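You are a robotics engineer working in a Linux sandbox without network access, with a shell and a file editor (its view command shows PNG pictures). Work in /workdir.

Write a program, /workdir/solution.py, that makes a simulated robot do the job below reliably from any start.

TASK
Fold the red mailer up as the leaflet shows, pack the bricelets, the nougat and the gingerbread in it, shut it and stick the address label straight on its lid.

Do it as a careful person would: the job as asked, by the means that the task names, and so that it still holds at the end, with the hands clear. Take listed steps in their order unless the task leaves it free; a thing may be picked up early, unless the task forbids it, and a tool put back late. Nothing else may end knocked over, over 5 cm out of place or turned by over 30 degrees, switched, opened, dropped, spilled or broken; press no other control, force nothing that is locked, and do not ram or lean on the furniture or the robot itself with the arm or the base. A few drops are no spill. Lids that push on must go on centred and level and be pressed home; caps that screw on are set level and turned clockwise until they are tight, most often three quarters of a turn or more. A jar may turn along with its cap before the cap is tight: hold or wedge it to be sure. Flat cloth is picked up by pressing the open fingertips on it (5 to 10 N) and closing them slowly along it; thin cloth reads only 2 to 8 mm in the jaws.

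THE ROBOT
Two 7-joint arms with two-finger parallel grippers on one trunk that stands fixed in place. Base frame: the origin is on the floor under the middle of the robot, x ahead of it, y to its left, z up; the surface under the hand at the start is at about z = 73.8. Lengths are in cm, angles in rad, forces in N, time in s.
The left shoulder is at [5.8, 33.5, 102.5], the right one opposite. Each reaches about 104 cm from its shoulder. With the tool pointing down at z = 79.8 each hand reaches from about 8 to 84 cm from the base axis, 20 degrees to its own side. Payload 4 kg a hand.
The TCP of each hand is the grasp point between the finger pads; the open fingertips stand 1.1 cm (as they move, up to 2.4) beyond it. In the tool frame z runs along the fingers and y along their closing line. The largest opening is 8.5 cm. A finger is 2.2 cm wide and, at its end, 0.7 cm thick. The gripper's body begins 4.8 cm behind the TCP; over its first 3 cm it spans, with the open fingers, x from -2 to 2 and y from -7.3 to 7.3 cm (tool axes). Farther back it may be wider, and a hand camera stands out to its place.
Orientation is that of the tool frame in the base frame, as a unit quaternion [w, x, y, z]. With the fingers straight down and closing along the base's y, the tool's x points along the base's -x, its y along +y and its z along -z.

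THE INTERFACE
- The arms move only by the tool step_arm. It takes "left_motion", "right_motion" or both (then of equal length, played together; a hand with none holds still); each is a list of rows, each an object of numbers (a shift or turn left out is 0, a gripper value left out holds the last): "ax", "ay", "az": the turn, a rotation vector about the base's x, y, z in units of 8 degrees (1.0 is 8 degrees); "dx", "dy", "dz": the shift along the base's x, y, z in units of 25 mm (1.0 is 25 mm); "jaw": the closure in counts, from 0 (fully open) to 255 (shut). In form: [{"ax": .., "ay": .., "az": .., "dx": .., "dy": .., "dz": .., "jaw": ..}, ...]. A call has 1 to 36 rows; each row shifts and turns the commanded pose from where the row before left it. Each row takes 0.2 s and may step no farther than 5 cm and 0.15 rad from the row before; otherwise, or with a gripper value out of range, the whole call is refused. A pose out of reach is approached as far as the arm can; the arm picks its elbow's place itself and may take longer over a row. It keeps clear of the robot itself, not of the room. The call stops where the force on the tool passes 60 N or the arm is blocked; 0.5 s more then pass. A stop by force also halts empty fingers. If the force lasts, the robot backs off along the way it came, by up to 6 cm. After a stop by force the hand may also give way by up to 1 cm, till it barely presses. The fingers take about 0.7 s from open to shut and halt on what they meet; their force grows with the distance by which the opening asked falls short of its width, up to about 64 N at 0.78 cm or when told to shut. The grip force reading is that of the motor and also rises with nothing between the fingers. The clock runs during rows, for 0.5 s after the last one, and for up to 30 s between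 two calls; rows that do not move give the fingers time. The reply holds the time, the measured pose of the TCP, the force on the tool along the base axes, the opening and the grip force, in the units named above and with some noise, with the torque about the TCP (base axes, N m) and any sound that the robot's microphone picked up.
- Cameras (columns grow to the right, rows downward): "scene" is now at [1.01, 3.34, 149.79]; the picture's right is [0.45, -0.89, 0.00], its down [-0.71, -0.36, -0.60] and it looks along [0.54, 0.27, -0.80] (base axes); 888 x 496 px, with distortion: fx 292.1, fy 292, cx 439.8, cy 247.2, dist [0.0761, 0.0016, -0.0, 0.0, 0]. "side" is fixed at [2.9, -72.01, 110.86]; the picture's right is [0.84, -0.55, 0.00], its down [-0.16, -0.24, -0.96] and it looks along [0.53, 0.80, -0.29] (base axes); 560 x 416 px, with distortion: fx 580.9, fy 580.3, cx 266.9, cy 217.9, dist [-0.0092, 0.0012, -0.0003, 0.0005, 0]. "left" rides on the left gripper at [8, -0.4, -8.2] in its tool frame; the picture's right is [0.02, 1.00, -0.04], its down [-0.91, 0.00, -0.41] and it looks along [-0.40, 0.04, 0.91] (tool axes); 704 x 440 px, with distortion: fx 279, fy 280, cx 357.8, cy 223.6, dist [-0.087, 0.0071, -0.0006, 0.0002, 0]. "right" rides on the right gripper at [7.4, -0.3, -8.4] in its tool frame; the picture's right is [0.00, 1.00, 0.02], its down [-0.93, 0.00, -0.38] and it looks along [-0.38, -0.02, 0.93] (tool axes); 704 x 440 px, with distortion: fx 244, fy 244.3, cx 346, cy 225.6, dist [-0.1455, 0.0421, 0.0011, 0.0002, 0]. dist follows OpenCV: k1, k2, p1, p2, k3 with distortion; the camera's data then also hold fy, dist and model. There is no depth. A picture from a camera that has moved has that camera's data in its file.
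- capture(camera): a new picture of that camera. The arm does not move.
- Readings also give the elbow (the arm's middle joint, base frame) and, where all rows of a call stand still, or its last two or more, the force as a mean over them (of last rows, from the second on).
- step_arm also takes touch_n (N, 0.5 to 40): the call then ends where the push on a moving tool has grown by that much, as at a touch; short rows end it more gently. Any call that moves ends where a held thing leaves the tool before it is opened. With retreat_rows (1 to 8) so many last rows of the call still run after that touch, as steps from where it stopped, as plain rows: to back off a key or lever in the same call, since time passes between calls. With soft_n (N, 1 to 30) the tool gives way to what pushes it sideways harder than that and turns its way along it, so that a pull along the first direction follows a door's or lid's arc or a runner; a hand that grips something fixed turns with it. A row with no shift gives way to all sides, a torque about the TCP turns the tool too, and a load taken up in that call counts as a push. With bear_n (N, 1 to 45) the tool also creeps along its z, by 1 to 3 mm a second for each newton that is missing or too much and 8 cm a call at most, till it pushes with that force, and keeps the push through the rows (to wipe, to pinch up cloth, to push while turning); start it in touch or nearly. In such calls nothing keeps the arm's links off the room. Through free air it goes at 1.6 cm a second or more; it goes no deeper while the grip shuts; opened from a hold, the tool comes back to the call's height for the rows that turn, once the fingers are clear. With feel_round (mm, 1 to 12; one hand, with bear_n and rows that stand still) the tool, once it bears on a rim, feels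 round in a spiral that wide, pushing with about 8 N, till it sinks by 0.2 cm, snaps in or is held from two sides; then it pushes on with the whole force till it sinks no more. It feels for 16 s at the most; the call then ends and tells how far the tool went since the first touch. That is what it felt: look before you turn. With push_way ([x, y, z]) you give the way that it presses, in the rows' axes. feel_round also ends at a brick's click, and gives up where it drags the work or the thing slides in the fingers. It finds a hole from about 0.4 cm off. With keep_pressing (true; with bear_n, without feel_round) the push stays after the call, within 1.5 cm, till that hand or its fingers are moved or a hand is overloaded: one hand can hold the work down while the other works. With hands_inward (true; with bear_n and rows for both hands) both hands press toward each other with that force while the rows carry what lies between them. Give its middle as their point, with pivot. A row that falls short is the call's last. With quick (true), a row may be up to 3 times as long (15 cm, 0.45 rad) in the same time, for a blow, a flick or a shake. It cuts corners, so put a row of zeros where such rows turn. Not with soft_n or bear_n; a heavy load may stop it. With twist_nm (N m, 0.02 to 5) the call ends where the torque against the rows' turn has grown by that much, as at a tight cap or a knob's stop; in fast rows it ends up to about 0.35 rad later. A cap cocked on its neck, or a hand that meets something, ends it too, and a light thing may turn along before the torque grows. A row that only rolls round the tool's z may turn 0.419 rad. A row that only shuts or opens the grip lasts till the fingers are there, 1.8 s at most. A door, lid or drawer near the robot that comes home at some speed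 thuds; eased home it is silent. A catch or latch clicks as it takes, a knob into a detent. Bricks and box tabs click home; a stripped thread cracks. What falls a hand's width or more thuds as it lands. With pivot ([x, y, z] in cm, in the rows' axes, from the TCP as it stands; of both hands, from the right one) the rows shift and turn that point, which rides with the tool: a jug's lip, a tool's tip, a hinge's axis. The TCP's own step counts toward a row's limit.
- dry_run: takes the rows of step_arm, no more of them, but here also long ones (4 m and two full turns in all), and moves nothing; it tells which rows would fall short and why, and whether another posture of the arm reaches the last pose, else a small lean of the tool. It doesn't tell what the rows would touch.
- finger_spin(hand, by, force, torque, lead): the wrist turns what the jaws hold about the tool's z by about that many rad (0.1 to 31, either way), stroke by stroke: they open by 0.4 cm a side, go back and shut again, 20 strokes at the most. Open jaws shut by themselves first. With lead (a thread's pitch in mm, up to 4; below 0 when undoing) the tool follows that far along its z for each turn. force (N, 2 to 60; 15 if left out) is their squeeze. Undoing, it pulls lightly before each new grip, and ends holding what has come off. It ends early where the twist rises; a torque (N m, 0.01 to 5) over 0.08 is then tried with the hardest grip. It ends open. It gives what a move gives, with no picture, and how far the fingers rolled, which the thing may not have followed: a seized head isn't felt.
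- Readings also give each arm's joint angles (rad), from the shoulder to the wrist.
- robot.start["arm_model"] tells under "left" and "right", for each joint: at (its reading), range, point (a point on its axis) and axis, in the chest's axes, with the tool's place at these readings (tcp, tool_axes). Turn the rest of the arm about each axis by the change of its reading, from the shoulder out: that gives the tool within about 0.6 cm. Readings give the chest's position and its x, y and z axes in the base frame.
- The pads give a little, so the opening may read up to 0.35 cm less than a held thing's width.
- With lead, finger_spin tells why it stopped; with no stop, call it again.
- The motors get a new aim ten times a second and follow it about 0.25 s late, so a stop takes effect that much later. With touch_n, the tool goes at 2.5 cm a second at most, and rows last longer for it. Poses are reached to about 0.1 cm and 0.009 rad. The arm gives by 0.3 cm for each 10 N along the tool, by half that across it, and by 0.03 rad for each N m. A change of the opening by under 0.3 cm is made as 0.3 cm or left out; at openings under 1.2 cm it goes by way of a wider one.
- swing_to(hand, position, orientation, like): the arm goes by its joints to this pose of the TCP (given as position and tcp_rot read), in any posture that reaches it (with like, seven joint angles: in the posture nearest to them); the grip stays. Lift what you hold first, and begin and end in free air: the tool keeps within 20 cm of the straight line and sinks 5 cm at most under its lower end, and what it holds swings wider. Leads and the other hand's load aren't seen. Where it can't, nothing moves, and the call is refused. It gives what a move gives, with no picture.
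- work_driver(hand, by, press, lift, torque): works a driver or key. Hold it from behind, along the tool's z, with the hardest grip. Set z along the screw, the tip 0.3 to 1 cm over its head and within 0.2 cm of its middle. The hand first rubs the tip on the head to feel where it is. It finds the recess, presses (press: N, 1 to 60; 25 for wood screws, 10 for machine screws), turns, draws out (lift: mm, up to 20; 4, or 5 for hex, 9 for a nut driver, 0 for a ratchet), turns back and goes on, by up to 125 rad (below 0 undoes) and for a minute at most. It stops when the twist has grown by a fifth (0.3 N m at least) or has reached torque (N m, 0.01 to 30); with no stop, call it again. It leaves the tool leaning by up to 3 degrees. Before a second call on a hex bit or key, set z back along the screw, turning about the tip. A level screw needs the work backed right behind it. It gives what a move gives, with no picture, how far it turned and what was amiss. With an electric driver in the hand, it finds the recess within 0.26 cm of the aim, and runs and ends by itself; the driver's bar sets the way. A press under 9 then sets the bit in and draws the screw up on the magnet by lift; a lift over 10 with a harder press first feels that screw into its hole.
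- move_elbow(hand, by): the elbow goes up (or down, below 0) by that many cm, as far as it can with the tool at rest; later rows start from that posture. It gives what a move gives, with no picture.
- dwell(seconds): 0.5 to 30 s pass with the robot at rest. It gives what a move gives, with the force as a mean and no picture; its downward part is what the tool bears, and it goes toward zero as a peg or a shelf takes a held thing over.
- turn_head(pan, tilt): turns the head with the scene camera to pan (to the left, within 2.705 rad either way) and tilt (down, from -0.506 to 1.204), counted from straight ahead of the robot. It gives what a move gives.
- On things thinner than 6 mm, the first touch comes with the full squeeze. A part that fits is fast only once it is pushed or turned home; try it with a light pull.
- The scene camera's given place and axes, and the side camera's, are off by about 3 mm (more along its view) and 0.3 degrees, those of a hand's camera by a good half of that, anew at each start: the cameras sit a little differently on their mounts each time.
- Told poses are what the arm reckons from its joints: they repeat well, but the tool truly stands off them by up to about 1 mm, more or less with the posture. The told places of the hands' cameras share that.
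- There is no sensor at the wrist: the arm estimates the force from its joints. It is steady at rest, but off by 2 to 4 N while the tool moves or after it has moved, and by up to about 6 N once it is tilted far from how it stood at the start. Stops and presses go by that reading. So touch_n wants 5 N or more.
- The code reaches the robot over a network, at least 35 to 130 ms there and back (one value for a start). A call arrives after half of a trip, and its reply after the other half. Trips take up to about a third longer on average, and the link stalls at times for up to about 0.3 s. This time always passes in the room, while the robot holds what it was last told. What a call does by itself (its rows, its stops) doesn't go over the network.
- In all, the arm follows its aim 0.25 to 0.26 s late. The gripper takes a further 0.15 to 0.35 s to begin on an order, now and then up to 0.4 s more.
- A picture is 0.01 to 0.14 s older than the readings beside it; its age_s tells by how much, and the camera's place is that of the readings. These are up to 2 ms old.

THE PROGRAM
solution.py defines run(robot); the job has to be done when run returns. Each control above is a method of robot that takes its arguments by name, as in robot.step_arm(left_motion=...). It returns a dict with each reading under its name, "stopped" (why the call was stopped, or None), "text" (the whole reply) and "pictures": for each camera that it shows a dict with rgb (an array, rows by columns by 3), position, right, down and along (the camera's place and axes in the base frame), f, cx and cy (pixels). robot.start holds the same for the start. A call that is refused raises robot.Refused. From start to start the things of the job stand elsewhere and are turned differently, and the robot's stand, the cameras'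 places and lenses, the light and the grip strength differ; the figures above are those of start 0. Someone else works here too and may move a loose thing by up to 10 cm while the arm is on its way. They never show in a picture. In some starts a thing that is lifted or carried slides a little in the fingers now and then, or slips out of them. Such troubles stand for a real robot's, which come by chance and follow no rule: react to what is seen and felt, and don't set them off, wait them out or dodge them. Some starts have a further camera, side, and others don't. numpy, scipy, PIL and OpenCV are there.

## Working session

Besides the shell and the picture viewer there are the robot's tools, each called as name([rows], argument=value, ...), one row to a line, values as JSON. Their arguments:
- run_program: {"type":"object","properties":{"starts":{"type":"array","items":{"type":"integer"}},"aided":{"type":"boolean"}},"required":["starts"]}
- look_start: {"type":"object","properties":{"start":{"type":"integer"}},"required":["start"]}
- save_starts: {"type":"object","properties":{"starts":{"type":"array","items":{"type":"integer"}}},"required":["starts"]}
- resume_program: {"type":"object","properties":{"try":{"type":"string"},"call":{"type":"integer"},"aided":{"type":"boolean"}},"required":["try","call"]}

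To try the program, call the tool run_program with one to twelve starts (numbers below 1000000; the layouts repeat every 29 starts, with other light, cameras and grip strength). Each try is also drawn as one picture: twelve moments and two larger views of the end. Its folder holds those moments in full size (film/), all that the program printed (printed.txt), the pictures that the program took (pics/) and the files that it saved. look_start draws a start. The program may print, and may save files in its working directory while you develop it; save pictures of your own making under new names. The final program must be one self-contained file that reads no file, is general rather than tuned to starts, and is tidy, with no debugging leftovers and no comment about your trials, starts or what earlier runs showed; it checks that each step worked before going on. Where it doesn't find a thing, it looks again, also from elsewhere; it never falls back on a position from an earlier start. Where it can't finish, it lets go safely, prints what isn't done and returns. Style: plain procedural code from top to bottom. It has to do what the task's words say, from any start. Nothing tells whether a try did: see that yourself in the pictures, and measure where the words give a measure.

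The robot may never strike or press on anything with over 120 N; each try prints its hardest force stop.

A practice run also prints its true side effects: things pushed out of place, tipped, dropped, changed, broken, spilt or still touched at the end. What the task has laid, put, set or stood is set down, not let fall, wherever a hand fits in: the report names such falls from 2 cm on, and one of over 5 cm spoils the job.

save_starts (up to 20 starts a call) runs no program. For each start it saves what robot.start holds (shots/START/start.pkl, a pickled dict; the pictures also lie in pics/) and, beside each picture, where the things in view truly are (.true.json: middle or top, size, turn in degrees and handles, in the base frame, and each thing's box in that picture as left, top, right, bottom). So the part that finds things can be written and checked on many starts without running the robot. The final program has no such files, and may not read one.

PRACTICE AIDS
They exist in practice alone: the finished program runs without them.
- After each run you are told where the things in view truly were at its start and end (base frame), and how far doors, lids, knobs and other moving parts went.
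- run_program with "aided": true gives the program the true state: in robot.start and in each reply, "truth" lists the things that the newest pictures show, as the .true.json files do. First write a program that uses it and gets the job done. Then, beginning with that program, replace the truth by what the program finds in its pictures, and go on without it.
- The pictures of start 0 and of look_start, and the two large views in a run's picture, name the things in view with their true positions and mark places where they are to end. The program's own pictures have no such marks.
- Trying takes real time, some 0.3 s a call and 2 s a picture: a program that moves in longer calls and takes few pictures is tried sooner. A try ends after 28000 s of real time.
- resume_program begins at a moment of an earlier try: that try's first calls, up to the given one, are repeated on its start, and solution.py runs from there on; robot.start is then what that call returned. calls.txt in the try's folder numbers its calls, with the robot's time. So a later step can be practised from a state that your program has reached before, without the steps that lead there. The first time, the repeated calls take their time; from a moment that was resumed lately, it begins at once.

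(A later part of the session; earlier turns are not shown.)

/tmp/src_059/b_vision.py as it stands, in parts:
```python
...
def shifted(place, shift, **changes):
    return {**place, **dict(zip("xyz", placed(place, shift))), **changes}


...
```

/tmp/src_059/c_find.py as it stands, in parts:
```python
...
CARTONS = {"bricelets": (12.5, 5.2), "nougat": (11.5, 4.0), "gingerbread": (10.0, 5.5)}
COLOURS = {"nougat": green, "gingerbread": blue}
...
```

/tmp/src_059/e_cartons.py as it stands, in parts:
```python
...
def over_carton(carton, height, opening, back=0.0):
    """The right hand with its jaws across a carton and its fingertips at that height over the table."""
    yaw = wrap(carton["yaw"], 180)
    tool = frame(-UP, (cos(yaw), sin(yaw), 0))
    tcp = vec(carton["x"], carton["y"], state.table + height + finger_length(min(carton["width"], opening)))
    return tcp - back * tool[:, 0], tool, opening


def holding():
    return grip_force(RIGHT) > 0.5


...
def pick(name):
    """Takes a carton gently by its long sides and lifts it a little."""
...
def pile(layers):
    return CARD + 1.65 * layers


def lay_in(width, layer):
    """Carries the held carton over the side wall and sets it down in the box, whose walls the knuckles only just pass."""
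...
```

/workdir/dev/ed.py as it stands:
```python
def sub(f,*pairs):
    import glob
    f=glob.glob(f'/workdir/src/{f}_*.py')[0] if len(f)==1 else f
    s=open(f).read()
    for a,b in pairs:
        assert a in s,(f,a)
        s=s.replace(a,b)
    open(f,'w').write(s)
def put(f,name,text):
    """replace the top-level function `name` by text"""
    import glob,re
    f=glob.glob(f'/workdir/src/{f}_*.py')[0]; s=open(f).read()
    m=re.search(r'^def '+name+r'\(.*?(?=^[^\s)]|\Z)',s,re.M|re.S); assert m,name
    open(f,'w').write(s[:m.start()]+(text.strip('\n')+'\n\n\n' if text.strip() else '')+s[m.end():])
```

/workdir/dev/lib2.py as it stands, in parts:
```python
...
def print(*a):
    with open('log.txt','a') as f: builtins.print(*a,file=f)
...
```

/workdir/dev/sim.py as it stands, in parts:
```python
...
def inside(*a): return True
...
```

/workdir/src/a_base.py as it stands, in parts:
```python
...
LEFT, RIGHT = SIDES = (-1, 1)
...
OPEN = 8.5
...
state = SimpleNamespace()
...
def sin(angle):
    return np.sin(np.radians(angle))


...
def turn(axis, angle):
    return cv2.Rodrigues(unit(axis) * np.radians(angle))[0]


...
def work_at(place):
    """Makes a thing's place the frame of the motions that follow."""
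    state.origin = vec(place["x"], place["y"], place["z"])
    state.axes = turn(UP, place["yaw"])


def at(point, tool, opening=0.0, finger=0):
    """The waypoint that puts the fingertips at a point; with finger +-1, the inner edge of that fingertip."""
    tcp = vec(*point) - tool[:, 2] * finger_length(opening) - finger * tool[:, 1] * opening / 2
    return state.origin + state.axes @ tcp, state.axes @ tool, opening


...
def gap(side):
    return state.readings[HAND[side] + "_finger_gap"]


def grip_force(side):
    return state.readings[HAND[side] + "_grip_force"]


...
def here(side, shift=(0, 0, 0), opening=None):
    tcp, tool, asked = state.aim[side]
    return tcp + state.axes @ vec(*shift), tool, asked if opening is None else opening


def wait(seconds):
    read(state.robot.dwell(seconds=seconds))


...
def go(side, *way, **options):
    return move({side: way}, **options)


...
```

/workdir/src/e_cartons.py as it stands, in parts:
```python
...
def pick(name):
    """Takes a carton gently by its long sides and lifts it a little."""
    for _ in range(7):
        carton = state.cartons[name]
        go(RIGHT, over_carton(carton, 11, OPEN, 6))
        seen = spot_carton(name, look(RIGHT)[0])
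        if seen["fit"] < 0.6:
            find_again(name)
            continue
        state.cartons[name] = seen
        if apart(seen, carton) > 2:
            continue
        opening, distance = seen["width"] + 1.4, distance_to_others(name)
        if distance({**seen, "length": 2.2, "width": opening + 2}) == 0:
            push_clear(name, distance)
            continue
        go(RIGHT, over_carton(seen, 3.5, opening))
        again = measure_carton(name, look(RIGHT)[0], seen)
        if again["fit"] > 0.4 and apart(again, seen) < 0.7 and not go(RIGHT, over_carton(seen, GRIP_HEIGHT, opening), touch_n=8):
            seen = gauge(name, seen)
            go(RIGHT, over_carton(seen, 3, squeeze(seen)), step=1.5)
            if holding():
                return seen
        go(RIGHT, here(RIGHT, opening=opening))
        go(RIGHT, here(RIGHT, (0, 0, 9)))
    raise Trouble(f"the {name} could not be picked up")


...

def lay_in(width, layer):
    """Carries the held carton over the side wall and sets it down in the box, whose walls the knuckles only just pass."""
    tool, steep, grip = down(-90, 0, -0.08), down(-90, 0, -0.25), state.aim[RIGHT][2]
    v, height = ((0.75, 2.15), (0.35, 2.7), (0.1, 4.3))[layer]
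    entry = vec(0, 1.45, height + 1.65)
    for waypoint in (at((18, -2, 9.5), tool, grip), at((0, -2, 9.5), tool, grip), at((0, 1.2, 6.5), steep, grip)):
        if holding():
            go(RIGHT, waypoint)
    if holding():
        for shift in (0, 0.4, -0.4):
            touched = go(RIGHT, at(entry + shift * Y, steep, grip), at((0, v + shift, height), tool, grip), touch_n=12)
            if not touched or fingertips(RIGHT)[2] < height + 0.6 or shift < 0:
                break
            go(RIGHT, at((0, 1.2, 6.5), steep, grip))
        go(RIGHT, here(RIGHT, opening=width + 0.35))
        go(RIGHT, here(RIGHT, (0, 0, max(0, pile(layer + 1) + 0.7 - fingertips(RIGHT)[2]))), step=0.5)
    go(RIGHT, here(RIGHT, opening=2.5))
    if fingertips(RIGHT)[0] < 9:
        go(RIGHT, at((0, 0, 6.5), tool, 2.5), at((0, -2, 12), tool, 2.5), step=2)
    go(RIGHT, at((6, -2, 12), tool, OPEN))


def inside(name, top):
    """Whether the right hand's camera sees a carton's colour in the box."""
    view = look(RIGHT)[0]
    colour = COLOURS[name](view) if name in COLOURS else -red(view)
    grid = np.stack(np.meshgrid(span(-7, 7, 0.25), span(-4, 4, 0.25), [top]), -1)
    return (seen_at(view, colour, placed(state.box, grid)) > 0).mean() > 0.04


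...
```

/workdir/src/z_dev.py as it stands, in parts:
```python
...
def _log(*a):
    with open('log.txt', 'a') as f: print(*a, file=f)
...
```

```bash
cd /workdir && dev/grips 054; dev/grips 058; dev/grips 059; python3 - <<'E'
import glob,collections,numpy as np
for f in sorted(glob.glob('runs/051_*/log.txt')):
    L=[l.split()[1:] for l in open(f) if l.startswith('EXP')]
    for name in ('bricelets','nougat','gingerbread'):
        R=[l for l in L if l[0]==name]
        if not R: continue
        s=f[9:-8]+' '+name[:3]+' '
        for d in ('0.08','0.15','0.22','0.29'):
            Q=[l for l in R if l[1]==d]; s+=f"| {np.median([float(l[7])-float(l[5]) for l in Q]):.2f} {np.median([float(l[8]) for l in Q]):.1f}N "
        print(s,'EV',[' '.join(l[1:]) for l in R if float(l[8])>16 or l[10]=='1'][:5])
E
```

```text
31: | b5.2 5.45 5.05/5.6  | n3.9 4.12 3.53/6.9  | b5.2 5.41 5.05/6.0  | n3.9 4.09 3.60/1.7  | g6.0 6.11 5.78/8.2 L0.03/71.3 L0.03/71.7 
32: | b5.2 5.44 5.16/7.3  | g5.7 5.92 5.64/12.4  | b5.2 5.40 5.16/8.8  | n3.7 3.72 3.64/17.3  | g5.7 5.84 5.64/12.3 L0.32/0.0 L0.28/0.1 L0.04/35.8 L0.00/33.9 
34: | n3.9 4.03/0.2 3.83/15.1  | b5.2 5.39 5.16/11.6  | n3.9 4.09 3.83/13.2  | g5.5 5.68 5.48/15.2 L0.32/0.1 L0.23/0.1 L0.03/56.0 L0.03/56.3 
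35: | b5.2 5.44 5.17/5.8  | n3.8 3.99/0.2 3.76/7.8  | g5.6 5.80 5.56/8.3 L0.32/0.1 L0.21/0.0 L0.04/28.4 L0.04/28.3 
36: | g5.4 5.72 5.36/6.2  | b5.2 5.40 5.12/10.4  | n3.9 4.16 3.80/8.2  | g5.4 5.72 5.28/21.7 <heard: crack>  | g5.4 5.80 5.20 5.48 5.00 5.28 4.88/7.4 L0.28/0.1 L0.04/22.7 L0.04/22.8 
37:
39: | b5.2 5.45 5.05/7.4  | n3.9 4.12 3.73/7.4  | g5.6 5.80 5.45/8.9 L0.20/0.2 L0.25/0.5 L0.05/83.9 L0.05/84.7 
40: | n3.9 4.12 3.79/14.5  | b5.2 5.40 5.12/15.4  | n3.9 4.12 3.79/20.8  | g5.9 6.01 5.75/18.7 L0.28/0.1 L0.20/0.0 L0.04/84.7 L0.04/84.8 
58: | b5.2 5.43 5.13/8.4  | n3.8 3.93 3.69/11.6  | g5.2 5.37 5.13/13.4  | b5.2 5.37 5.13/10.4  | n3.8 3.87 3.63/13.8  | g5.2 5.31 5.13/14.4 L0.15/1.1 L0.15/0.3 L0.03/44.3 L0.03/44.1 
59: | b5.2 5.43 5.07/15.5  | n3.8 3.81 3.56/12.5  | g5.2 5.32 5.07/23.1  | b5.2 5.32 4.96/8.2  | n3.8 3.84 3.56/10.6  | g5.2 5.35 5.07/19.6 L0.36/0.0 L0.28/0.0 L0.03/61.9 L0.03/61.8 
60: | b5.2 5.47 5.11/5.9  | n3.9 4.18 3.67/3.2  | b5.2 5.44 5.08/20.6  | b5.2 5.40 5.04/5.6  | n3.9 4.03 3.67/5.9  | g6.0 6.12 5.83/9.9 L0.32/0.0 L0.29/0.0 L0.04/50.6 L0.04/50.8 
62: | n4.3 4.52/0.2 4.12/9.1  | g5.4 5.39 5.25/17.9  | b5.2 5.31 5.08/11.6  | n4.3 4.35 4.12/8.7  | g5.4 5.57 5.28/8.4 L0.20/0.1 L0.23/0.0 L0.03/35.9 L0.17/35.4 
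64:
66: | b5.2 5.43 5.07/8.7  | n4.0 4.20 3.84/7.9  | g5.5 5.64 5.40/10.6 L0.24/0.0 L0.03/33.0 L0.03/32.2 
67: | g5.1 5.32 5.05/6.4 
69: | n3.9 4.08 3.80/6.8  | b5.2 5.49 5.12/5.3  | n3.9 4.11 3.85/5.5  | g5.9 6.11 5.80/5.2 L0.21/0.0 L0.23/0.0 L0.05/25.1 L0.05/25.3 
12: | n4.1 4.29 3.95/9.2  | b5.2 5.41 5.12/9.9  | n4.1 4.24 3.95/11.6  | g5.5 5.64 5.41/15.6 L0.29/0.1 L0.21/0.1 L0.05/52.2 L0.05/52.3 
13: | b5.2 5.35 5.11/6.1  | n4.0 4.23 3.88/7.2 
14: | b5.2 5.35 5.12/8.6  | g5.3 5.45 5.15/8.3 
15: | b5.2 5.43 5.04/6.2  | n3.8 3.93 3.52/5.3  | g5.1 5.24 4.91/10.1 L0.33/0.0 L0.23/0.1 L0.04/56.0 L0.04/55.9 
16: | b5.2 5.43 4.89 <heard: crack> 5.19 4.68 5.01 4.47  | b5.2 5.37 4.95 5.25 4.68 4.95 4.44/0.2  | b5.2 5.43 4.92/0.2 5.25 4.71 5.04 4.44  | b5.2 5.43 4.92 5.25 4.71 5.04 4.44  | b5.2 5.43 4.95 5.25 4.65 4.95 4.44 
17:
18: | g5.3 5.53 5.28/15.7  | b5.2 5.35 5.11/22.8  | n3.8 3.92 3.71/24.1  | g5.3 5.53/0.2 5.28/17.5 L0.24/0.1 L0.28/0.1 L0.03/76.4 L0.03/76.6 
67: | g5.1 5.24 5.02/9.5  | b5.2 5.40 5.17/6.9  | n4.2 4.29 4.03/11.3  | g5.1 5.24 5.02/10.3 L0.23/0.2 L0.04/10.9 L0.04/10.6 
start30 bri | 0.06 3.5N | 0.13 7.7N | 0.20 12.7N | 0.27 14.7N  EV ['0.29 0.6 n j 4.92 5.47 5.19 17.1 1.0 0', '0.29 1.3 c m 4.92 6.20 5.19 17.5 1.2 0', '0.08 0.6 c m 5.13 5.75 5.19 58.9 1.1 0', '0.29 0.35 c j 4.92 5.19 5.17 18.9 1.2 0', '0.29 0.35 n m 4.92 5.19 5.17 16.8 1.2 0']
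start30 nou | 0.09 4.2N | 0.16 8.6N | 0.23 13.8N | 0.30 15.0N  EV ['0.29 1.3 n m 3.47 4.76 3.77 16.1 1.1 0', '0.29 0.6 t j 3.47 4.05 3.77 18.0 1.0 0', '0.22 0.35 t m 3.54 3.79 3.77 16.7 1.1 0', '0.29 0.35 c j 3.47 3.77 3.77 18.1 1.0 0', '0.29 0.6 n m 3.47 4.12 3.79 20.4 1.0 0']
start30 gin | 0.07 3.7N | 0.14 8.0N | 0.21 11.1N | 0.28 14.5N  EV ['0.15 1.3 c m 5.05 6.40 5.19 27.1 1.4 0', '0.29 0.6 c j 4.91 5.52 5.24 16.1 1.0 0', '0.29 0.35 c m 4.91 5.24 5.24 18.5 1.2 0', '0.22 0.35 t j 4.98 5.24 5.19 16.1 1.1 0', '0.15 0.35 n m 5.05 5.52 5.19 26.0 1.0 0']
start4 bri | 0.06 0.8N | 0.13 3.8N | 0.20 6.5N | 0.27 10.1N  EV ['0.22 1.3 t m 5.01 6.37 5.16 20.4 1.2 0', '0.15 0.6 c m 5.08 5.72 5.13 49.8 1.2 0']
start4 nou | 0.07 2.3N | 0.09 5.1N | 0.16 6.5N | 0.23 9.9N  EV ['0.15 1.3 n m 4.15 5.51 4.21 20.5 1.0 0', '0.15 0.6 t j 4.15 4.81 4.24 3.3 2.0 1', '0.15 1.3 n j 4.15 5.51 4.24 3.2 2.2 1']
start4 gin | 0.07 1.7N | 0.14 5.8N | 0.21 7.6N | 0.23 10.6N  EV ['0.15 0.6 n m 5.23 5.89 5.32 50.9 2.2 0']
start5 bri | 0.10 4.4N | 0.17 7.2N | 0.24 12.2N | 0.26 17.5N  EV ['0.29 0.6 n j 4.85 5.47 5.11 18.4 1.2 0', '0.08 0.6 n j 5.06 5.69 6.00 0.0 2.0 1', '0.29 1.3 c m 4.85 6.19 5.11 19.0 1.8 0', '0.29 1.3 n j 4.85 6.19 5.11 17.5 1.3 0', '0.29 1.3 t j 4.85 6.17 5.11 18.3 1.1 0']
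start5 nou | 0.09 3.0N | 0.14 6.0N | 0.21 9.9N | 0.23 13.1N  EV ['0.15 0.35 t j 3.75 4.15 3.84 16.1 2.0 0', '0.15 1.3 c m 3.75 5.11 3.89 4.2 2.6 1', '0.15 0.6 t m 3.75 4.39 4.73 0.9 2.3 1', '0.15 1.3 t m 3.75 5.04 3.84 23.1 1.1 0', '0.15 0.6 n m 3.75 4.37 3.84 16.9 1.1 0']
start5 gin | 0.12 3.7N | 0.19 6.8N | 0.21 12.6N | 0.28 15.9N  EV ['0.29 0.6 c m 5.19 5.83 5.47 18.4 0.9 0', '0.29 1.3 n j 5.19 6.53 5.47 18.1 1.4 0', '0.29 0.6 c j 5.19 5.83 5.47 17.3 1.2 0', '0.08 1.3 n j 5.40 6.77 5.52 2.5 2.1 1', '0.29 0.6 t j 5.19 5.83 5.47 18.2 1.4 0']
```

```bash
cd /workdir && sed -n 43,47p runs/059_start16/calls.txt; python3 - <<'E'
import glob,collections,numpy as np,re
for f in sorted(glob.glob('runs/051_*/log.txt')):
    L=[l.split()[1:] for l in open(f) if l.startswith('EXP')]
    for name in ('bricelets','nougat','gingerbread'):
        R=[l for l in L if l[0]==name]; out=[]
        for i,l in enumerate(R):
            Q=[k for k in R[max(0,i-20):i+20] if k[1]==l[1]]; mF=np.median([float(k[8]) for k in Q]); mg=np.median([float(k[7]) for k in Q])
            if float(l[8])>mF+7 or l[10]=='1' or abs(float(l[7])-mg)>0.2: out.append(f"[{l[1]} {l[2]}{l[3]}{l[4]} {float(l[7])-float(l[5]):+.2f} {l[8]}N {l[9]}s{'!' if l[10]=='1' else ''}]")
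        print(f[9:-8],name[:3],*out)
    # free moves
    E=np.array([float(l[6])-float(l[5])-float(l[2]) for l in L]); print(' free err',np.percentile(E,[0,1,50,99,100]).round(2))
    for row in 'jm': print(' dur',row,{d:np.percentile([float(l[9]) for l in L if l[4]==row and l[1]==d],[50,90,100]).round(1).tolist() for d in ('0.08','0.15','0.22','0.29')})
E
```

```text
43 61.8 s capture
44 63.2 s step_arm
45 65.1 s step_arm
46 66.4 s step_arm
47 67.7 s step_arm
start30 bri [0.08 0.6cm +0.06 58.9N 1.1s]
start30 nou
start30 gin [0.15 1.3cm +0.14 27.1N 1.4s] [0.15 0.35nm +0.14 26.0N 1.0s]
 free err [-0.14 -0.1   0.02  0.13  0.13]
 dur j {'0.08': [1.2, 1.3, 1.3], '0.15': [1.2, 1.3, 1.3], '0.22': [1.2, 1.3, 1.9], '0.29': [1.1, 1.2, 1.8]}
 dur m {'0.08': [1.2, 1.3, 1.6], '0.15': [1.2, 1.3, 2.2], '0.22': [1.2, 1.2, 1.8], '0.29': [1.1, 1.2, 1.6]}
start4 bri [0.22 1.3tm +0.15 20.4N 1.2s] [0.15 0.6cm +0.05 49.8N 1.2s]
start4 nou [0.15 1.3nm +0.06 20.5N 1.0s] [0.15 0.6tj +0.09 3.3N 2.0s!] [0.15 1.3nj +0.09 3.2N 2.2s!]
start4 gin [0.15 0.6nm +0.09 50.9N 2.2s]
 free err [-0.14 -0.12  0.02  0.13  0.14]
 dur j {'0.08': [1.2, 1.3, 1.4], '0.15': [1.2, 1.3, 2.2], '0.22': [1.2, 1.3, 2.2], '0.29': [1.2, 1.5, 2.1]}
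 dur m {'0.08': [1.2, 1.3, 1.5], '0.15': [1.2, 1.3, 2.2], '0.22': [1.2, 1.6, 2.4], '0.29': [1.2, 1.3, 1.6]}
start5 bri [0.08 0.6nj +0.94 0.0N 2.0s!] [0.08 0.6nj +0.03 39.3N 1.4s] [0.15 1.3tj +0.17 15.7N 1.4s] [0.08 0.6nm +0.03 40.4N 1.2s] [0.08 0.35cm +0.03 39.2N 1.2s] [0.08 0.35cj +0.03 39.8N 1.2s] [0.08 0.6tm +0.46 1.8N 2.4s!] [0.08 1.3nj +0.03 40.4N 1.3s]
start5 nou [0.15 1.3nm +0.98 0.1N 2.2s] [0.15 0.6tj +0.09 15.3N 1.1s] [0.15 1.3cm +0.09 15.6N 1.2s] [0.15 1.3cm +0.14 4.2N 2.6s!] [0.15 0.35cm +0.09 15.5N 1.2s] [0.15 0.6tm +0.98 0.9N 2.3s!] [0.15 1.3tm +0.09 23.1N 1.1s] [0.15 0.6nm +0.09 16.9N 1.1s] [0.15 0.6nm +0.88 0.0N 2.1s] [0.15 1.3cm +0.09 16.6N 1.2s]
start5 gin [0.08 1.3nj +0.12 2.5N 2.1s!] [0.15 1.3tj +0.14 15.5N 1.4s] [0.08 0.35tm +0.07 40.0N 1.3s]
 free err [-0.14 -0.12  0.02  0.13  0.13]
 dur j {'0.08': [1.2, 1.4, 2.1], '0.15': [1.2, 1.4, 2.0], '0.22': [1.2, 1.4, 1.9], '0.29': [1.3, 1.5, 1.7]}
 dur m {'0.08': [1.2, 1.4, 2.4], '0.15': [1.2, 2.1, 2.6], '0.22': [1.2, 1.4, 1.7], '0.29': [1.3, 1.4, 1.9]}
```

```bash
cd /workdir && for f in $(grep -l "heard: crack" runs/0[45]*/log.txt | grep -v 051_); do echo $f; grep -B3 -A3 "heard: crack" $f | grep -v "^=" | sed 's/ | (.*//; s/F(.*//; s/; the commanded.*//' | cut -c1-100 | head -8 | tr '\n' ';'; echo; done; grep -A7 "g5.08/20.6" runs/058_start60/log.txt | grep -v "^=" | sed 's/ | (.*//; s/F(.*//' | tr '\n' ';'
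```

```text
runs/041_start0/log.txt
#30 pick:785 R(31.8 -9.1 -0.1) g6.80/0.0 ;#31 pick:787 R(31.8 -9.1 -0.5) g4.48/26.1 ;!TEXT heard: crack;#32 pick:790 R(31.8 -9.0 1.8) g5.04/0.0 ;!STOP stopped in row 2 (right hand): the held thing left the tool;#33 pick:793 R(31.8 -9.0 2.2) g6.77/0.0 ;--;#253 pick:787 R(28.8 8.6 0.4) g4.91/1.1 ;
runs/042_start0/log.txt
#30 make_room:1324 R(32.2 -8.7 0.8) g6.80/0.1 ;#31 make_room:1329 R(32.2 -8.6 0.3) g4.52/29.7 ;!TEXT heard: crack;#32 make_room:1338 R(32.2 -8.6 0.6) g6.32/0.0 ;#33 make_room:1329 R(32.2 -8.6 0.3) g5.04/0.1 ;#34 make_room:1338 R(32.2 -8.6 0.6) g6.32/0.0 ;--;#226 make_room:1334 R(36.9 3.2 0.4) g3.73/2.4 ;
runs/043_start1/log.txt
#86 squeeze:777 R(31.8 12.9 -0.2) g5.16/1.8 ;#87 squeeze:776 R(31.8 12.9 -0.1) g5.48/0.1 ;#88 squeeze:777 R(31.8 12.9 -0.2) g5.04/0.1 ;!TEXT heard: crack;#89 squeeze:776 R(31.8 12.9 -0.2) g5.36/0.0 ;#90 squeeze:777 R(31.8 12.9 -0.2) g4.96/0.0 ;#91 pick:802 R(31.8 13.0 2.5) g4.96/0.0 ;
runs/044_start0/log.txt
EXP bricelets S 4.87 5.11 5.11 0.1 0.8 ;#50 make_room:1354 R(32.2 -8.7 0.5) g5.99/0.1 ;#51 make_room:1355 R(32.2 -8.7 0.3) g4.72/5.5 ;!TEXT heard: crack;EXP bricelets A 4.75 5.99 4.72 5.5 1.5 CRACK;#52 make_room:1357 R(32.2 -8.7 0.3) g5.11/0.0 ;#53 make_room:1358 R(32.2 -8.7 0.3) g4.84/1.3 ;--;
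runs/044_start1/log.txt
#75 make_room:1364 R(37.5 -13.3 0.5) g5.20/0.9 ;#76 make_room:1365 R(37.5 -13.3 0.4) g4.96/0.1 ;!STOP stopped in row 1 (right hand): the held thing left the tool;!TEXT heard: crack;EXP bricelets S 4.91 5.20 4.96 0.1 1.8 CRACK;#77 make_room:1354 R(37.5 -13.3 0.6) g5.96/0.0 ;#78 make_room:1355 R(37.5 -13.3 0.4) g4.76/0.1 ;--;
runs/045_start0/log.txt
EXP bricelets B 4.79 5.17 4.84 2.9 1.3 ;#54 make_room:1360 R(32.2 -8.7 0.5) g5.40/0.1 ;#55 make_room:1361 R(32.2 -8.7 0.4) g4.68/5.4 ;!TEXT heard: crack;EXP bricelets M 4.75 5.40 4.68 5.4 1.4 CRACK;#56 make_room:1363 R(32.2 -8.7 0.4) g5.44/0.0 ;#57 make_room:1364 R(32.2 -8.7 0.4) g5.04/0.0 ;--;
runs/045_start1/log.txt
#138 make_room:1364 R(37.6 -13.1 0.4) g4.96/1.0 ;#139 make_room:1365 R(37.5 -13.1 0.2) g4.72/0.0 ;!STOP stopped in row 1 (right hand): the held thing left the tool;!TEXT heard: crack;EXP bricelets S 4.64 4.96 4.72 0.0 2.1 CRACK;#140 make_room:1354 R(37.5 -13.1 0.4) g5.72/0.0 ;#141 make_room:1355 R(37.5 -13.1 0.2) g4.52/0.2 ;--;
runs/046_start0/log.txt
#105 squeeze:826 R(35.9 1.9 -0.5) g3.56/1.9 ;#106 squeeze:825 R(35.9 1.8 -0.6) g3.89/0.2 ;#107 squeeze:826 R(35.9 1.8 -0.6) g3.31/6.6 ;!TEXT heard: crack;#108 pick:852 R(35.9 1.9 2.1) g3.37/6.1 ;#109 make_room:1406 L(-19.2 9.7 30.0) g8.51/0.0 ;EXP nougat seen 3.68 gauge 3.79 asked 3.44 gap 3.37 F 5.6;--;
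runs/050_start8/log.txt
#223 squeeze:827 R(38.2 -8.1 0.4) g3.84/24.9 ;#224 pick:854 R(38.2 -8.2 3.0) g3.80/0.0 ;!STOP stopped in row 2 (right hand): the held thing left the tool;!TEXT heard: crack;#225 pick:858 R(38.2 -8.2 3.3) g5.40/0.1 ;#226 pick:859 R(38.2 -8.2 12.2) g5.40/0.1 ;#227 pick:838 R(32.1 -8.3 12.1) g8.51/0.1 ;
runs/050_start9/log.txt
#286 squeeze:827 R(32.6 17.8 0.4) g4.96/22.1 ;#287 pick:854 R(32.6 17.9 3.0) g4.81/0.1 ;!STOP stopped in row 2 (right hand): the held thing left the tool;!TEXT heard: crack;#288 pick:858 R(32.6 17.9 3.4) g6.59/0.1 ;#289 pick:859 R(32.6 17.8 12.5) g6.59/0.1 ;#290 pick:838 R(27.0 15.8 12.0) g8.51/0.2 ;
runs/054_start36/log.txt
#278 squeeze:831 R(32.3 17.0 0.4) g5.28/21.7 ;#279 pick:857 R(32.2 17.1 3.0) g5.16/0.2 ;!STOP stopped in row 2 (right hand): the held thing left the tool;!TEXT heard: crack;#280 pick:860 R(32.2 17.1 3.3) g6.76/0.1 ;#281 pick:861 R(32.2 17.0 12.4) g6.76/0.2 ;#282 pick:841 R(26.2 16.3 11.9) g8.52/0.1 ;
runs/059_start16/log.txt
#44 squeeze:838 R(40.8 -11.5 -0.2) g5.43/0.0 ;#45 squeeze:839 R(40.8 -11.5 -0.3) g4.89/0.0 ;!STOP stopped in row 1 (right hand): the held thing left the tool;!TEXT heard: crack;#46 squeeze:838 R(40.8 -11.4 -0.2) g5.19/0.1 ;#47 squeeze:839 R(40.8 -11.4 -0.3) g4.68/0.0 ;#48 squeeze:838 R(40.9 -11.4 -0.2) g5.01/0.1 ;
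#238 squeeze:835 R(45.1 -2.2 0.3) g5.08/20.6 ;#239 pick:862 R(45.2 -2.2 2.9) g4.18/0.0 ;!STOP stopped in row 2 (right hand): the held thing left the tool; the commanded pose is now the measured ;#240 pick:865 R(45.1 -2.2 3.3) g6.48/0.0 ;#241 pick:866 R(45.2 -2.2 12.3) g6.48/0.0 ;#242 pick:846 R(45.6 -8.2 12.0) g8.53/0.0 ;#244 pick:858 R(45.1 -2.1 3.9) g6.41/0.1 ;
```

```bash
cd /workdir && python3 - <<'E'
import sys; sys.path.insert(0,'dev')
from ed import *
sub('e',('''    if holding():
        for shift in (0, 0.4, -0.4):''','''    laid = holding()
    if laid:
        for shift in (0, 0.4, -0.4):'''),
('''    go(RIGHT, at((6, -2, 12), tool, OPEN))
''','''    go(RIGHT, at((6, -2, 12), tool, OPEN))
    return laid
'''),
('''        lay_in(width, layer)
        packed = inside(name, pile(layer + 1))
''','''        packed = lay_in(width, layer) or inside(name, pile(layer + 1))
'''),("> 0).mean() > 0.04","> -0.5).mean() > 0.04"))
E
cat > src/x_exp.py <<'E'

def make_room():
    import random
    work_at(state.box); rnd = random.Random(2)
    def now(): return f"{gap(RIGHT):.2f}/{grip_force(RIGHT):.1f}" + ('C' if 'crack' in state.readings['text'] else '') + ('L' if 'left the tool' in state.readings['text'] else '')
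    for name in CARTONS:
        try: s = pick(name)
        except Trouble: continue
        W = s['width']; first = now()
        go(RIGHT, over_carton(s, 0.45, state.aim[RIGHT][2]))
        W = min(W, gap(RIGHT) + 0.06); off = 0
        _log('FIRST', name, f"{s['width']:.2f}", first)
        def wp(off, g, lean, h=0.0):
            tcp, tool, _ = over_carton(shifted(s, (0, off, 0)), 0.45 + h + 1.1 * sin(abs(lean)), g)
            t = turn(tool[:, 1], lean) @ tool
            return tcp + (tool - t)[:, 2] * 2.1, t, g
        for k in range(96):
            if k % 8 == 0: lean = (0, 14)[k // 8 % 2]
            d, mode = rnd.choice((0.1, 0.15)), rnd.choice('pqsr')
            G = W - d + 0.55; A = W - d
            go(RIGHT, here(RIGHT, opening=G))
            if k % 8 == 0: go(RIGHT, wp(off, G, lean))
            t = state.readings['t']
            if mode == 's':
                way = -1 if off > 0 else 1
                go(RIGHT, wp(off + 0.4 * way, G, lean), wp(off + 0.6 * way, A, lean), wp(off + 1.0 * way, A, lean), step=0.21); off += way
            elif mode == 'r':
                go(RIGHT, *[here(RIGHT, opening=g) for g in np.linspace(G, A, 5)[1:]])
            else:
                go(RIGHT, here(RIGHT, opening=A), **({'quick': True} if mode == 'q' else {}))
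            T = state.readings['t'] - t; F, sh = grip_force(RIGHT), gap(RIGHT) - A; tr = [now()]
            if F > 110 * sh + 5 or sh > 0.4 or sh < -0.2:
                how = rnd.choice('wol')
                if how == 'w':
                    for _ in range(3): wait(0.5); tr.append('w' + now())
                    go(RIGHT, here(RIGHT)); tr.append('same' + now())
                if how in 'wl':
                    go(RIGHT, wp(off, A, lean, 0.8)); tr.append('lift' + now())
                    go(RIGHT, wp(off, A, lean)); tr.append('down' + now())
                go(RIGHT, here(RIGHT, opening=G)); tr.append('open' + now())
            _log('EXP', name, d, lean, mode, f"{A:.2f} {sh:.2f} {F:.1f} {T:.1f}", *tr)
            if F < 0.5 and d > 0.12 and abs(sh) < 0.2: W -= 0.1
        go(RIGHT, here(RIGHT, opening=W + 1.2)); go(RIGHT, here(RIGHT, (0, 0, 9)))


E
dev/mk 1
```

```text
(no output)
```

```bash
cd /workdir && python3 - <<'E'
import sys; sys.path.insert(0,'dev')
from ed import *
sub('e',("> -0.5).mean() > 0.04","> 0).mean() > 0.04"),("colour = COLOURS[name](view) if name","colour = COLOURS[name](view) + 0.5 if name"))
E
dev/mk 1
```

```text
(no output)
```

run_program(starts=[5,16,60], aided=true)

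```text
start 5: the program ran to its end; ended at 937 s after 733 calls; force stops 0; side effects: none; picture: runs/060_start5/film.png
truly, at the start (base frame, cm): red mailer middle [45.9, 5.7, 73.5], turned -64.0 degrees; bricelets middle [44.4, -33.2, 74.3], turned 59.0 degrees; red mailer inside top [46.3, 5.9, 73.6], turned -64.0 degrees; nougat middle [54.7, -27.4, 74.2], turned -74.0 degrees; gingerbread middle [63.7, -30.4, 74.2], turned -114.0 degrees; address label middle [51.4, 39.2, 81.0], turned -88.0 degrees; red mailer right inner wall middle [55.1, -12.7, 73.5], turned to 0.0 degrees (shut 90.0, open 0.0); red mailer left back ear middle [49.0, 20.4, 73.5], turned to 0.0 degrees (shut 90.0, open 0.0); red mailer right wall top middle [53.4, -9.3, 73.5], turned to 0.0 degrees (shut 90.0, open 0.0); red mailer left lid wing middle [57.8, 24.2, 73.5], turned to 0.0 degrees (shut 90.0, open 0.0); red mailer left outer wall middle [40.1, 17.3, 73.5], turned to -0.0 degrees (shut 90.0, open 0.0); red mailer back wall middle [54.4, 10.0, 73.5], turned to -0.0 degrees (shut 90.0, open 0.0); red mailer left wall top middle [38.4, 20.8, 73.5], turned to 0.0 degrees (shut 90.0, open 0.0); red mailer lid middle [62.7, 14.1, 73.5], turned to 0.0 degrees (shut 90.0, open 0.0); label feeder middle [55.1, 39.4, 77.2], turned -88.0 degrees; red mailer left inner wall middle [36.8, 24.1, 73.5], turned to 0.0 degrees (shut 90.0, open 0.0)
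truly, at the end (base frame, cm): red mailer middle [45.9, 5.7, 73.6], turned -64.0 degrees; bricelets middle [43.3, -31.9, 74.3], turned 59.0 degrees; red mailer inside top [46.3, 5.9, 73.7], turned -64.0 degrees; nougat middle [53.4, -28.2, 74.2], turned -75.0 degrees; gingerbread middle [63.3, -30.2, 74.2], turned -113.0 degrees; address label middle [51.4, 39.2, 81.0], turned -88.0 degrees; red mailer right inner wall middle [55.1, -12.7, 73.5], turned to -0.0 degrees (shut 90.0, open 0.0); label feeder middle [55.1, 39.4, 77.2], turned -88.0 degrees; red mailer right wall top middle [53.4, -9.3, 73.6], turned to -0.0 degrees (shut 90.0, open 0.0); red mailer left lid wing middle [57.8, 24.2, 73.5], turned to 0.0 degrees (shut 90.0, open 0.0); red mailer left back ear middle [49.0, 20.4, 73.6], turned to 0.0 degrees (shut 90.0, open 0.0); red mailer right outer wall middle [51.7, -5.9, 73.6], turned to 0.0 degrees (shut 90.0, open 0.0); red mailer left inner wall middle [36.8, 24.1, 73.6], turned to -0.0 degrees (shut 90.0, open 0.0); red mailer left wall top middle [38.4, 20.8, 73.6], turned to -0.0 degrees (shut 90.0, open 0.0); red mailer left outer wall middle [40.1, 17.3, 73.6], turned to 0.0 degrees (shut 90.0, open 0.0); red mailer right front ear middle [42.8, -8.9, 73.6], turned to 0.0 degrees (shut 90.0, open 0.0)
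truly, parts that move: red mailer right inner wall turns from 90 (shut) to 0 (open) degrees: 0 at the start, 0 to 0 on the way, -0 at the end; red mailer left back ear turns from 90 (shut) to 0 (open) degrees: 0 at the start, 0 to 0 on the way, 0 at the end; red mailer right wall top turns from 90 (shut) to 0 (open) degrees: 0 at the start, 0 to 0 on the way, -0 at the end; red mailer left lid wing turns from 90 (shut) to 0 (open) degrees: 0 at the start, 0 to 0 on the way, 0 at the end; red mailer left outer wall turns from 90 (shut) to 0 (open) degrees: -0 at the start, -0 to -0 on the way, 0 at the end; red mailer back wall turns from 90 (shut) to 0 (open) degrees: -0 at the start, -0 to -0 on the way, -0 at the end; red mailer left wall top turns from 90 (shut) to 0 (open) degrees: 0 at the start, 0 to 0 on the way, -0 at the end; red mailer lid turns from 90 (shut) to 0 (open) degrees: 0 at the start, 0 to 0 on the way, -0 at the end
The mailer is folded, packed, shut and labelled.

start 16: the program ran to its end; ended at 999 s after 777 calls; force stops 0; side effects: gp wafers broken; gp nougat broken; gp ginger broken; picture: runs/060_start16/film.png
truly, at the start (base frame, cm): red mailer middle [46.7, 7.6, 73.2], turned -76.0 degrees; bricelets middle [46.1, -25.6, 73.9], turned -32.0 degrees; red mailer inside top [47.1, 7.7, 73.3], turned -76.0 degrees; nougat middle [57.0, -32.5, 73.8], turned 102.0 degrees; gingerbread middle [67.1, -28.4, 73.9], turned 165.0 degrees; address label middle [47.2, 43.8, 80.6], turned -97.0 degrees; red mailer right inner wall middle [51.6, -12.4, 73.2], turned to 0.0 degrees (shut 90.0, open 0.0); red mailer right wall top middle [50.7, -8.7, 73.2], turned to 0.0 degrees (shut 90.0, open 0.0); red mailer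 left outer wall middle [43.6, 20.1, 73.2], turned to -0.0 degrees (shut 90.0, open 0.0); red mailer left front ear middle [34.9, 16.7, 73.2], turned to -0.0 degrees (shut 90.0, open 0.0); red mailer front wall middle [37.5, 5.3, 73.2], turned to 0.0 degrees (shut 90.0, open 0.0); red mailer left wall top middle [42.7, 23.9, 73.2], turned to 0.0 degrees (shut 90.0, open 0.0); red mailer right outer wall middle [49.8, -5.0, 73.2], turned to -0.0 degrees (shut 90.0, open 0.0); red mailer left back ear middle [52.9, 21.1, 73.2], turned to 0.0 degrees (shut 90.0, open 0.0); red mailer back wall middle [55.9, 9.8, 73.2], turned to -0.0 degrees (shut 90.0, open 0.0); red mailer right front ear middle [40.4, -6.0, 73.2], turned to -0.0 degrees (shut 90.0, open 0.0)
truly, at the end (base frame, cm): red mailer middle [46.7, 7.5, 73.2], turned -76.0 degrees; bricelets middle [45.8, -26.1, 73.9], turned -32.0 degrees; red mailer inside top [47.1, 7.6, 73.3], turned -76.0 degrees; nougat middle [55.6, -33.1, 73.8], turned 103.0 degrees; gingerbread middle [67.2, -29.0, 73.9], turned 165.0 degrees; address label middle [47.2, 43.8, 80.6], turned -97.0 degrees; red mailer right inner wall middle [51.6, -12.4, 73.2], turned to -0.0 degrees (shut 90.0, open 0.0); label feeder middle [50.9, 43.4, 76.8], turned -97.0 degrees; red mailer right wall top middle [50.7, -8.8, 73.2], turned to -0.0 degrees (shut 90.0, open 0.0); red mailer left inner wall middle [41.8, 27.5, 73.2], turned to -0.0 degrees (shut 90.0, open 0.0); red mailer left back ear middle [52.9, 21.1, 73.2], turned to 0.0 degrees (shut 90.0, open 0.0); red mailer left wall top middle [42.7, 23.8, 73.2], turned to -0.0 degrees (shut 90.0, open 0.0); red mailer left outer wall middle [43.6, 20.1, 73.2], turned to -0.0 degrees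 (shut 90.0, open 0.0); red mailer right back ear middle [58.5, -1.6, 73.2], turned to 0.0 degrees (shut 90.0, open 0.0); red mailer right outer wall middle [49.8, -5.0, 73.2], turned to 0.0 degrees (shut 90.0, open 0.0); red mailer left lid wing middle [62.3, 22.9, 73.2], turned to 0.0 degrees (shut 90.0, open 0.0)
truly, parts that move: red mailer right inner wall turns from 90 (shut) to 0 (open) degrees: 0 at the start, 0 to 0 on the way, -0 at the end; red mailer right wall top turns from 90 (shut) to 0 (open) degrees: 0 at the start, 0 to 0 on the way, -0 at the end; red mailer left outer wall turns from 90 (shut) to 0 (open) degrees: -0 at the start, -0 to -0 on the way, -0 at the end; red mailer left front ear turns from 90 (shut) to 0 (open) degrees: -0 at the start, -0 to -0 on the way, 0 at the end; red mailer front wall turns from 90 (shut) to 0 (open) degrees: 0 at the start, 0 to 0 on the way, 0 at the end; red mailer left wall top turns from 90 (shut) to 0 (open) degrees: 0 at the start, 0 to 0 on the way, -0 at the end; red mailer right outer wall turns from 90 (shut) to 0 (open) degrees: -0 at the start, -0 to -0 on the way, 0 at the end; red mailer left back ear turns from 90 (shut) to 0 (open) degrees: 0 at the start, 0 to 0 on the way, 0 at the end
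The mailer is folded, packed, shut and labelled.

start 60: the program ran to its end; ended at 937 s after 760 calls; force stops 0; side effects: gp wafers broken; gp nougat broken; gp ginger broken; picture: runs/060_start60/film.png
truly, at the start (base frame, cm): red mailer middle [49.1, -9.3, 75.0], turned -109.0 degrees; bricelets middle [42.6, -31.4, 76.0], turned 1.0 degrees; red mailer inside top [49.5, -9.4, 75.1], turned -109.0 degrees; nougat middle [59.8, -35.7, 75.7], turned 103.0 degrees; gingerbread middle [70.1, -37.6, 75.7], turned -128.0 degrees; address label middle [47.0, 33.5, 82.4], turned -98.0 degrees; red mailer left front ear middle [44.1, 4.8, 75.0], turned to -0.0 degrees (shut 90.0, open 0.0); red mailer front wall middle [40.2, -6.3, 75.0], turned to 0.0 degrees (shut 90.0, open 0.0); red mailer left outer wall middle [53.3, 2.9, 75.0], turned to 0.0 degrees (shut 90.0, open 0.0); red mailer left wall top middle [54.5, 6.6, 75.0], turned to -0.0 degrees (shut 90.0, open 0.0); red mailer left inner wall middle [55.7, 10.1, 75.0], turned to -0.0 degrees (shut 90.0, open 0.0); red mailer right inner wall middle [42.4, -28.8, 75.0], turned to -0.1 degrees (shut 90.0, open 0.0); red mailer right front ear middle [36.5, -17.4, 75.0], turned to 0.0 degrees (shut 90.0, open 0.0); red mailer right wall top middle [43.7, -25.2, 75.0], turned to -0.1 degrees (shut 90.0, open 0.0); red mailer right back ear middle [54.1, -23.4, 75.0], turned to 0.0 degrees (shut 90.0, open 0.0); red mailer right outer wall middle [44.9, -21.6, 75.0], turned to 0.1 degrees (shut 90.0, open 0.0)
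truly, at the end (base frame, cm): red mailer middle [49.1, -9.3, 75.0], turned -109.0 degrees; bricelets middle [42.8, -29.9, 76.0], turned 1.0 degrees; red mailer inside top [49.5, -9.5, 75.1], turned -109.0 degrees; nougat middle [58.3, -36.0, 75.7], turned 103.0 degrees; gingerbread middle [69.9, -37.1, 75.7], turned -128.0 degrees; address label middle [47.0, 33.5, 82.4], turned -98.0 degrees; red mailer right lid wing middle [63.3, -26.1, 75.0], turned to 0.0 degrees (shut 90.0, open 0.0); label feeder middle [50.7, 33.0, 78.7], turned -98.0 degrees; red mailer tuck flap middle [75.4, -18.3, 75.0], turned to -0.0 degrees (shut 90.0, open 0.0); red mailer right back ear middle [54.1, -23.4, 75.0], turned to 0.0 degrees (shut 90.0, open 0.0); red mailer lid middle [66.9, -15.4, 75.0], turned to 0.0 degrees (shut 90.0, open 0.0); red mailer back wall middle [58.1, -12.4, 75.0], turned to -0.0 degrees (shut 90.0, open 0.0); red mailer right inner wall middle [42.5, -28.8, 75.0], turned to 0.0 degrees (shut 90.0, open 0.0); red mailer right wall top middle [43.7, -25.2, 75.0], turned to -0.0 degrees (shut 90.0, open 0.0); red mailer right outer wall middle [44.9, -21.6, 75.0], turned to -0.0 degrees (shut 90.0, open 0.0); red mailer left inner wall middle [55.8, 10.1, 75.0], turned to -0.0 degrees (shut 90.0, open 0.0)
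truly, parts that move: red mailer left front ear turns from 90 (shut) to 0 (open) degrees: -0 at the start, -0 to -0 on the way, 0 at the end; red mailer front wall turns from 90 (shut) to 0 (open) degrees: 0 at the start, 0 to 0.1 on the way, 0.1 at the end; red mailer left outer wall turns from 90 (shut) to 0 (open) degrees: 0 at the start, 0 to 0 on the way, 0 at the end; red mailer left wall top turns from 90 (shut) to 0 (open) degrees: -0 at the start, -0 to -0 on the way, -0 at the end; red mailer left inner wall turns from 90 (shut) to 0 (open) degrees: -0 at the start, -0 to -0 on the way, -0 at the end; red mailer right inner wall turns from 90 (shut) to 0 (open) degrees: -0.1 at the start, -0.1 to 0.1 on the way, 0 at the end; red mailer right front ear turns from 90 (shut) to 0 (open) degrees: 0 at the start, 0 to 0 on the way, 0 at the end; red mailer right wall top turns from 90 (shut) to 0 (open) degrees: -0.1 at the start, -0.1 to -0 on the way, -0 at the end
The mailer is folded, packed, shut and labelled.
```

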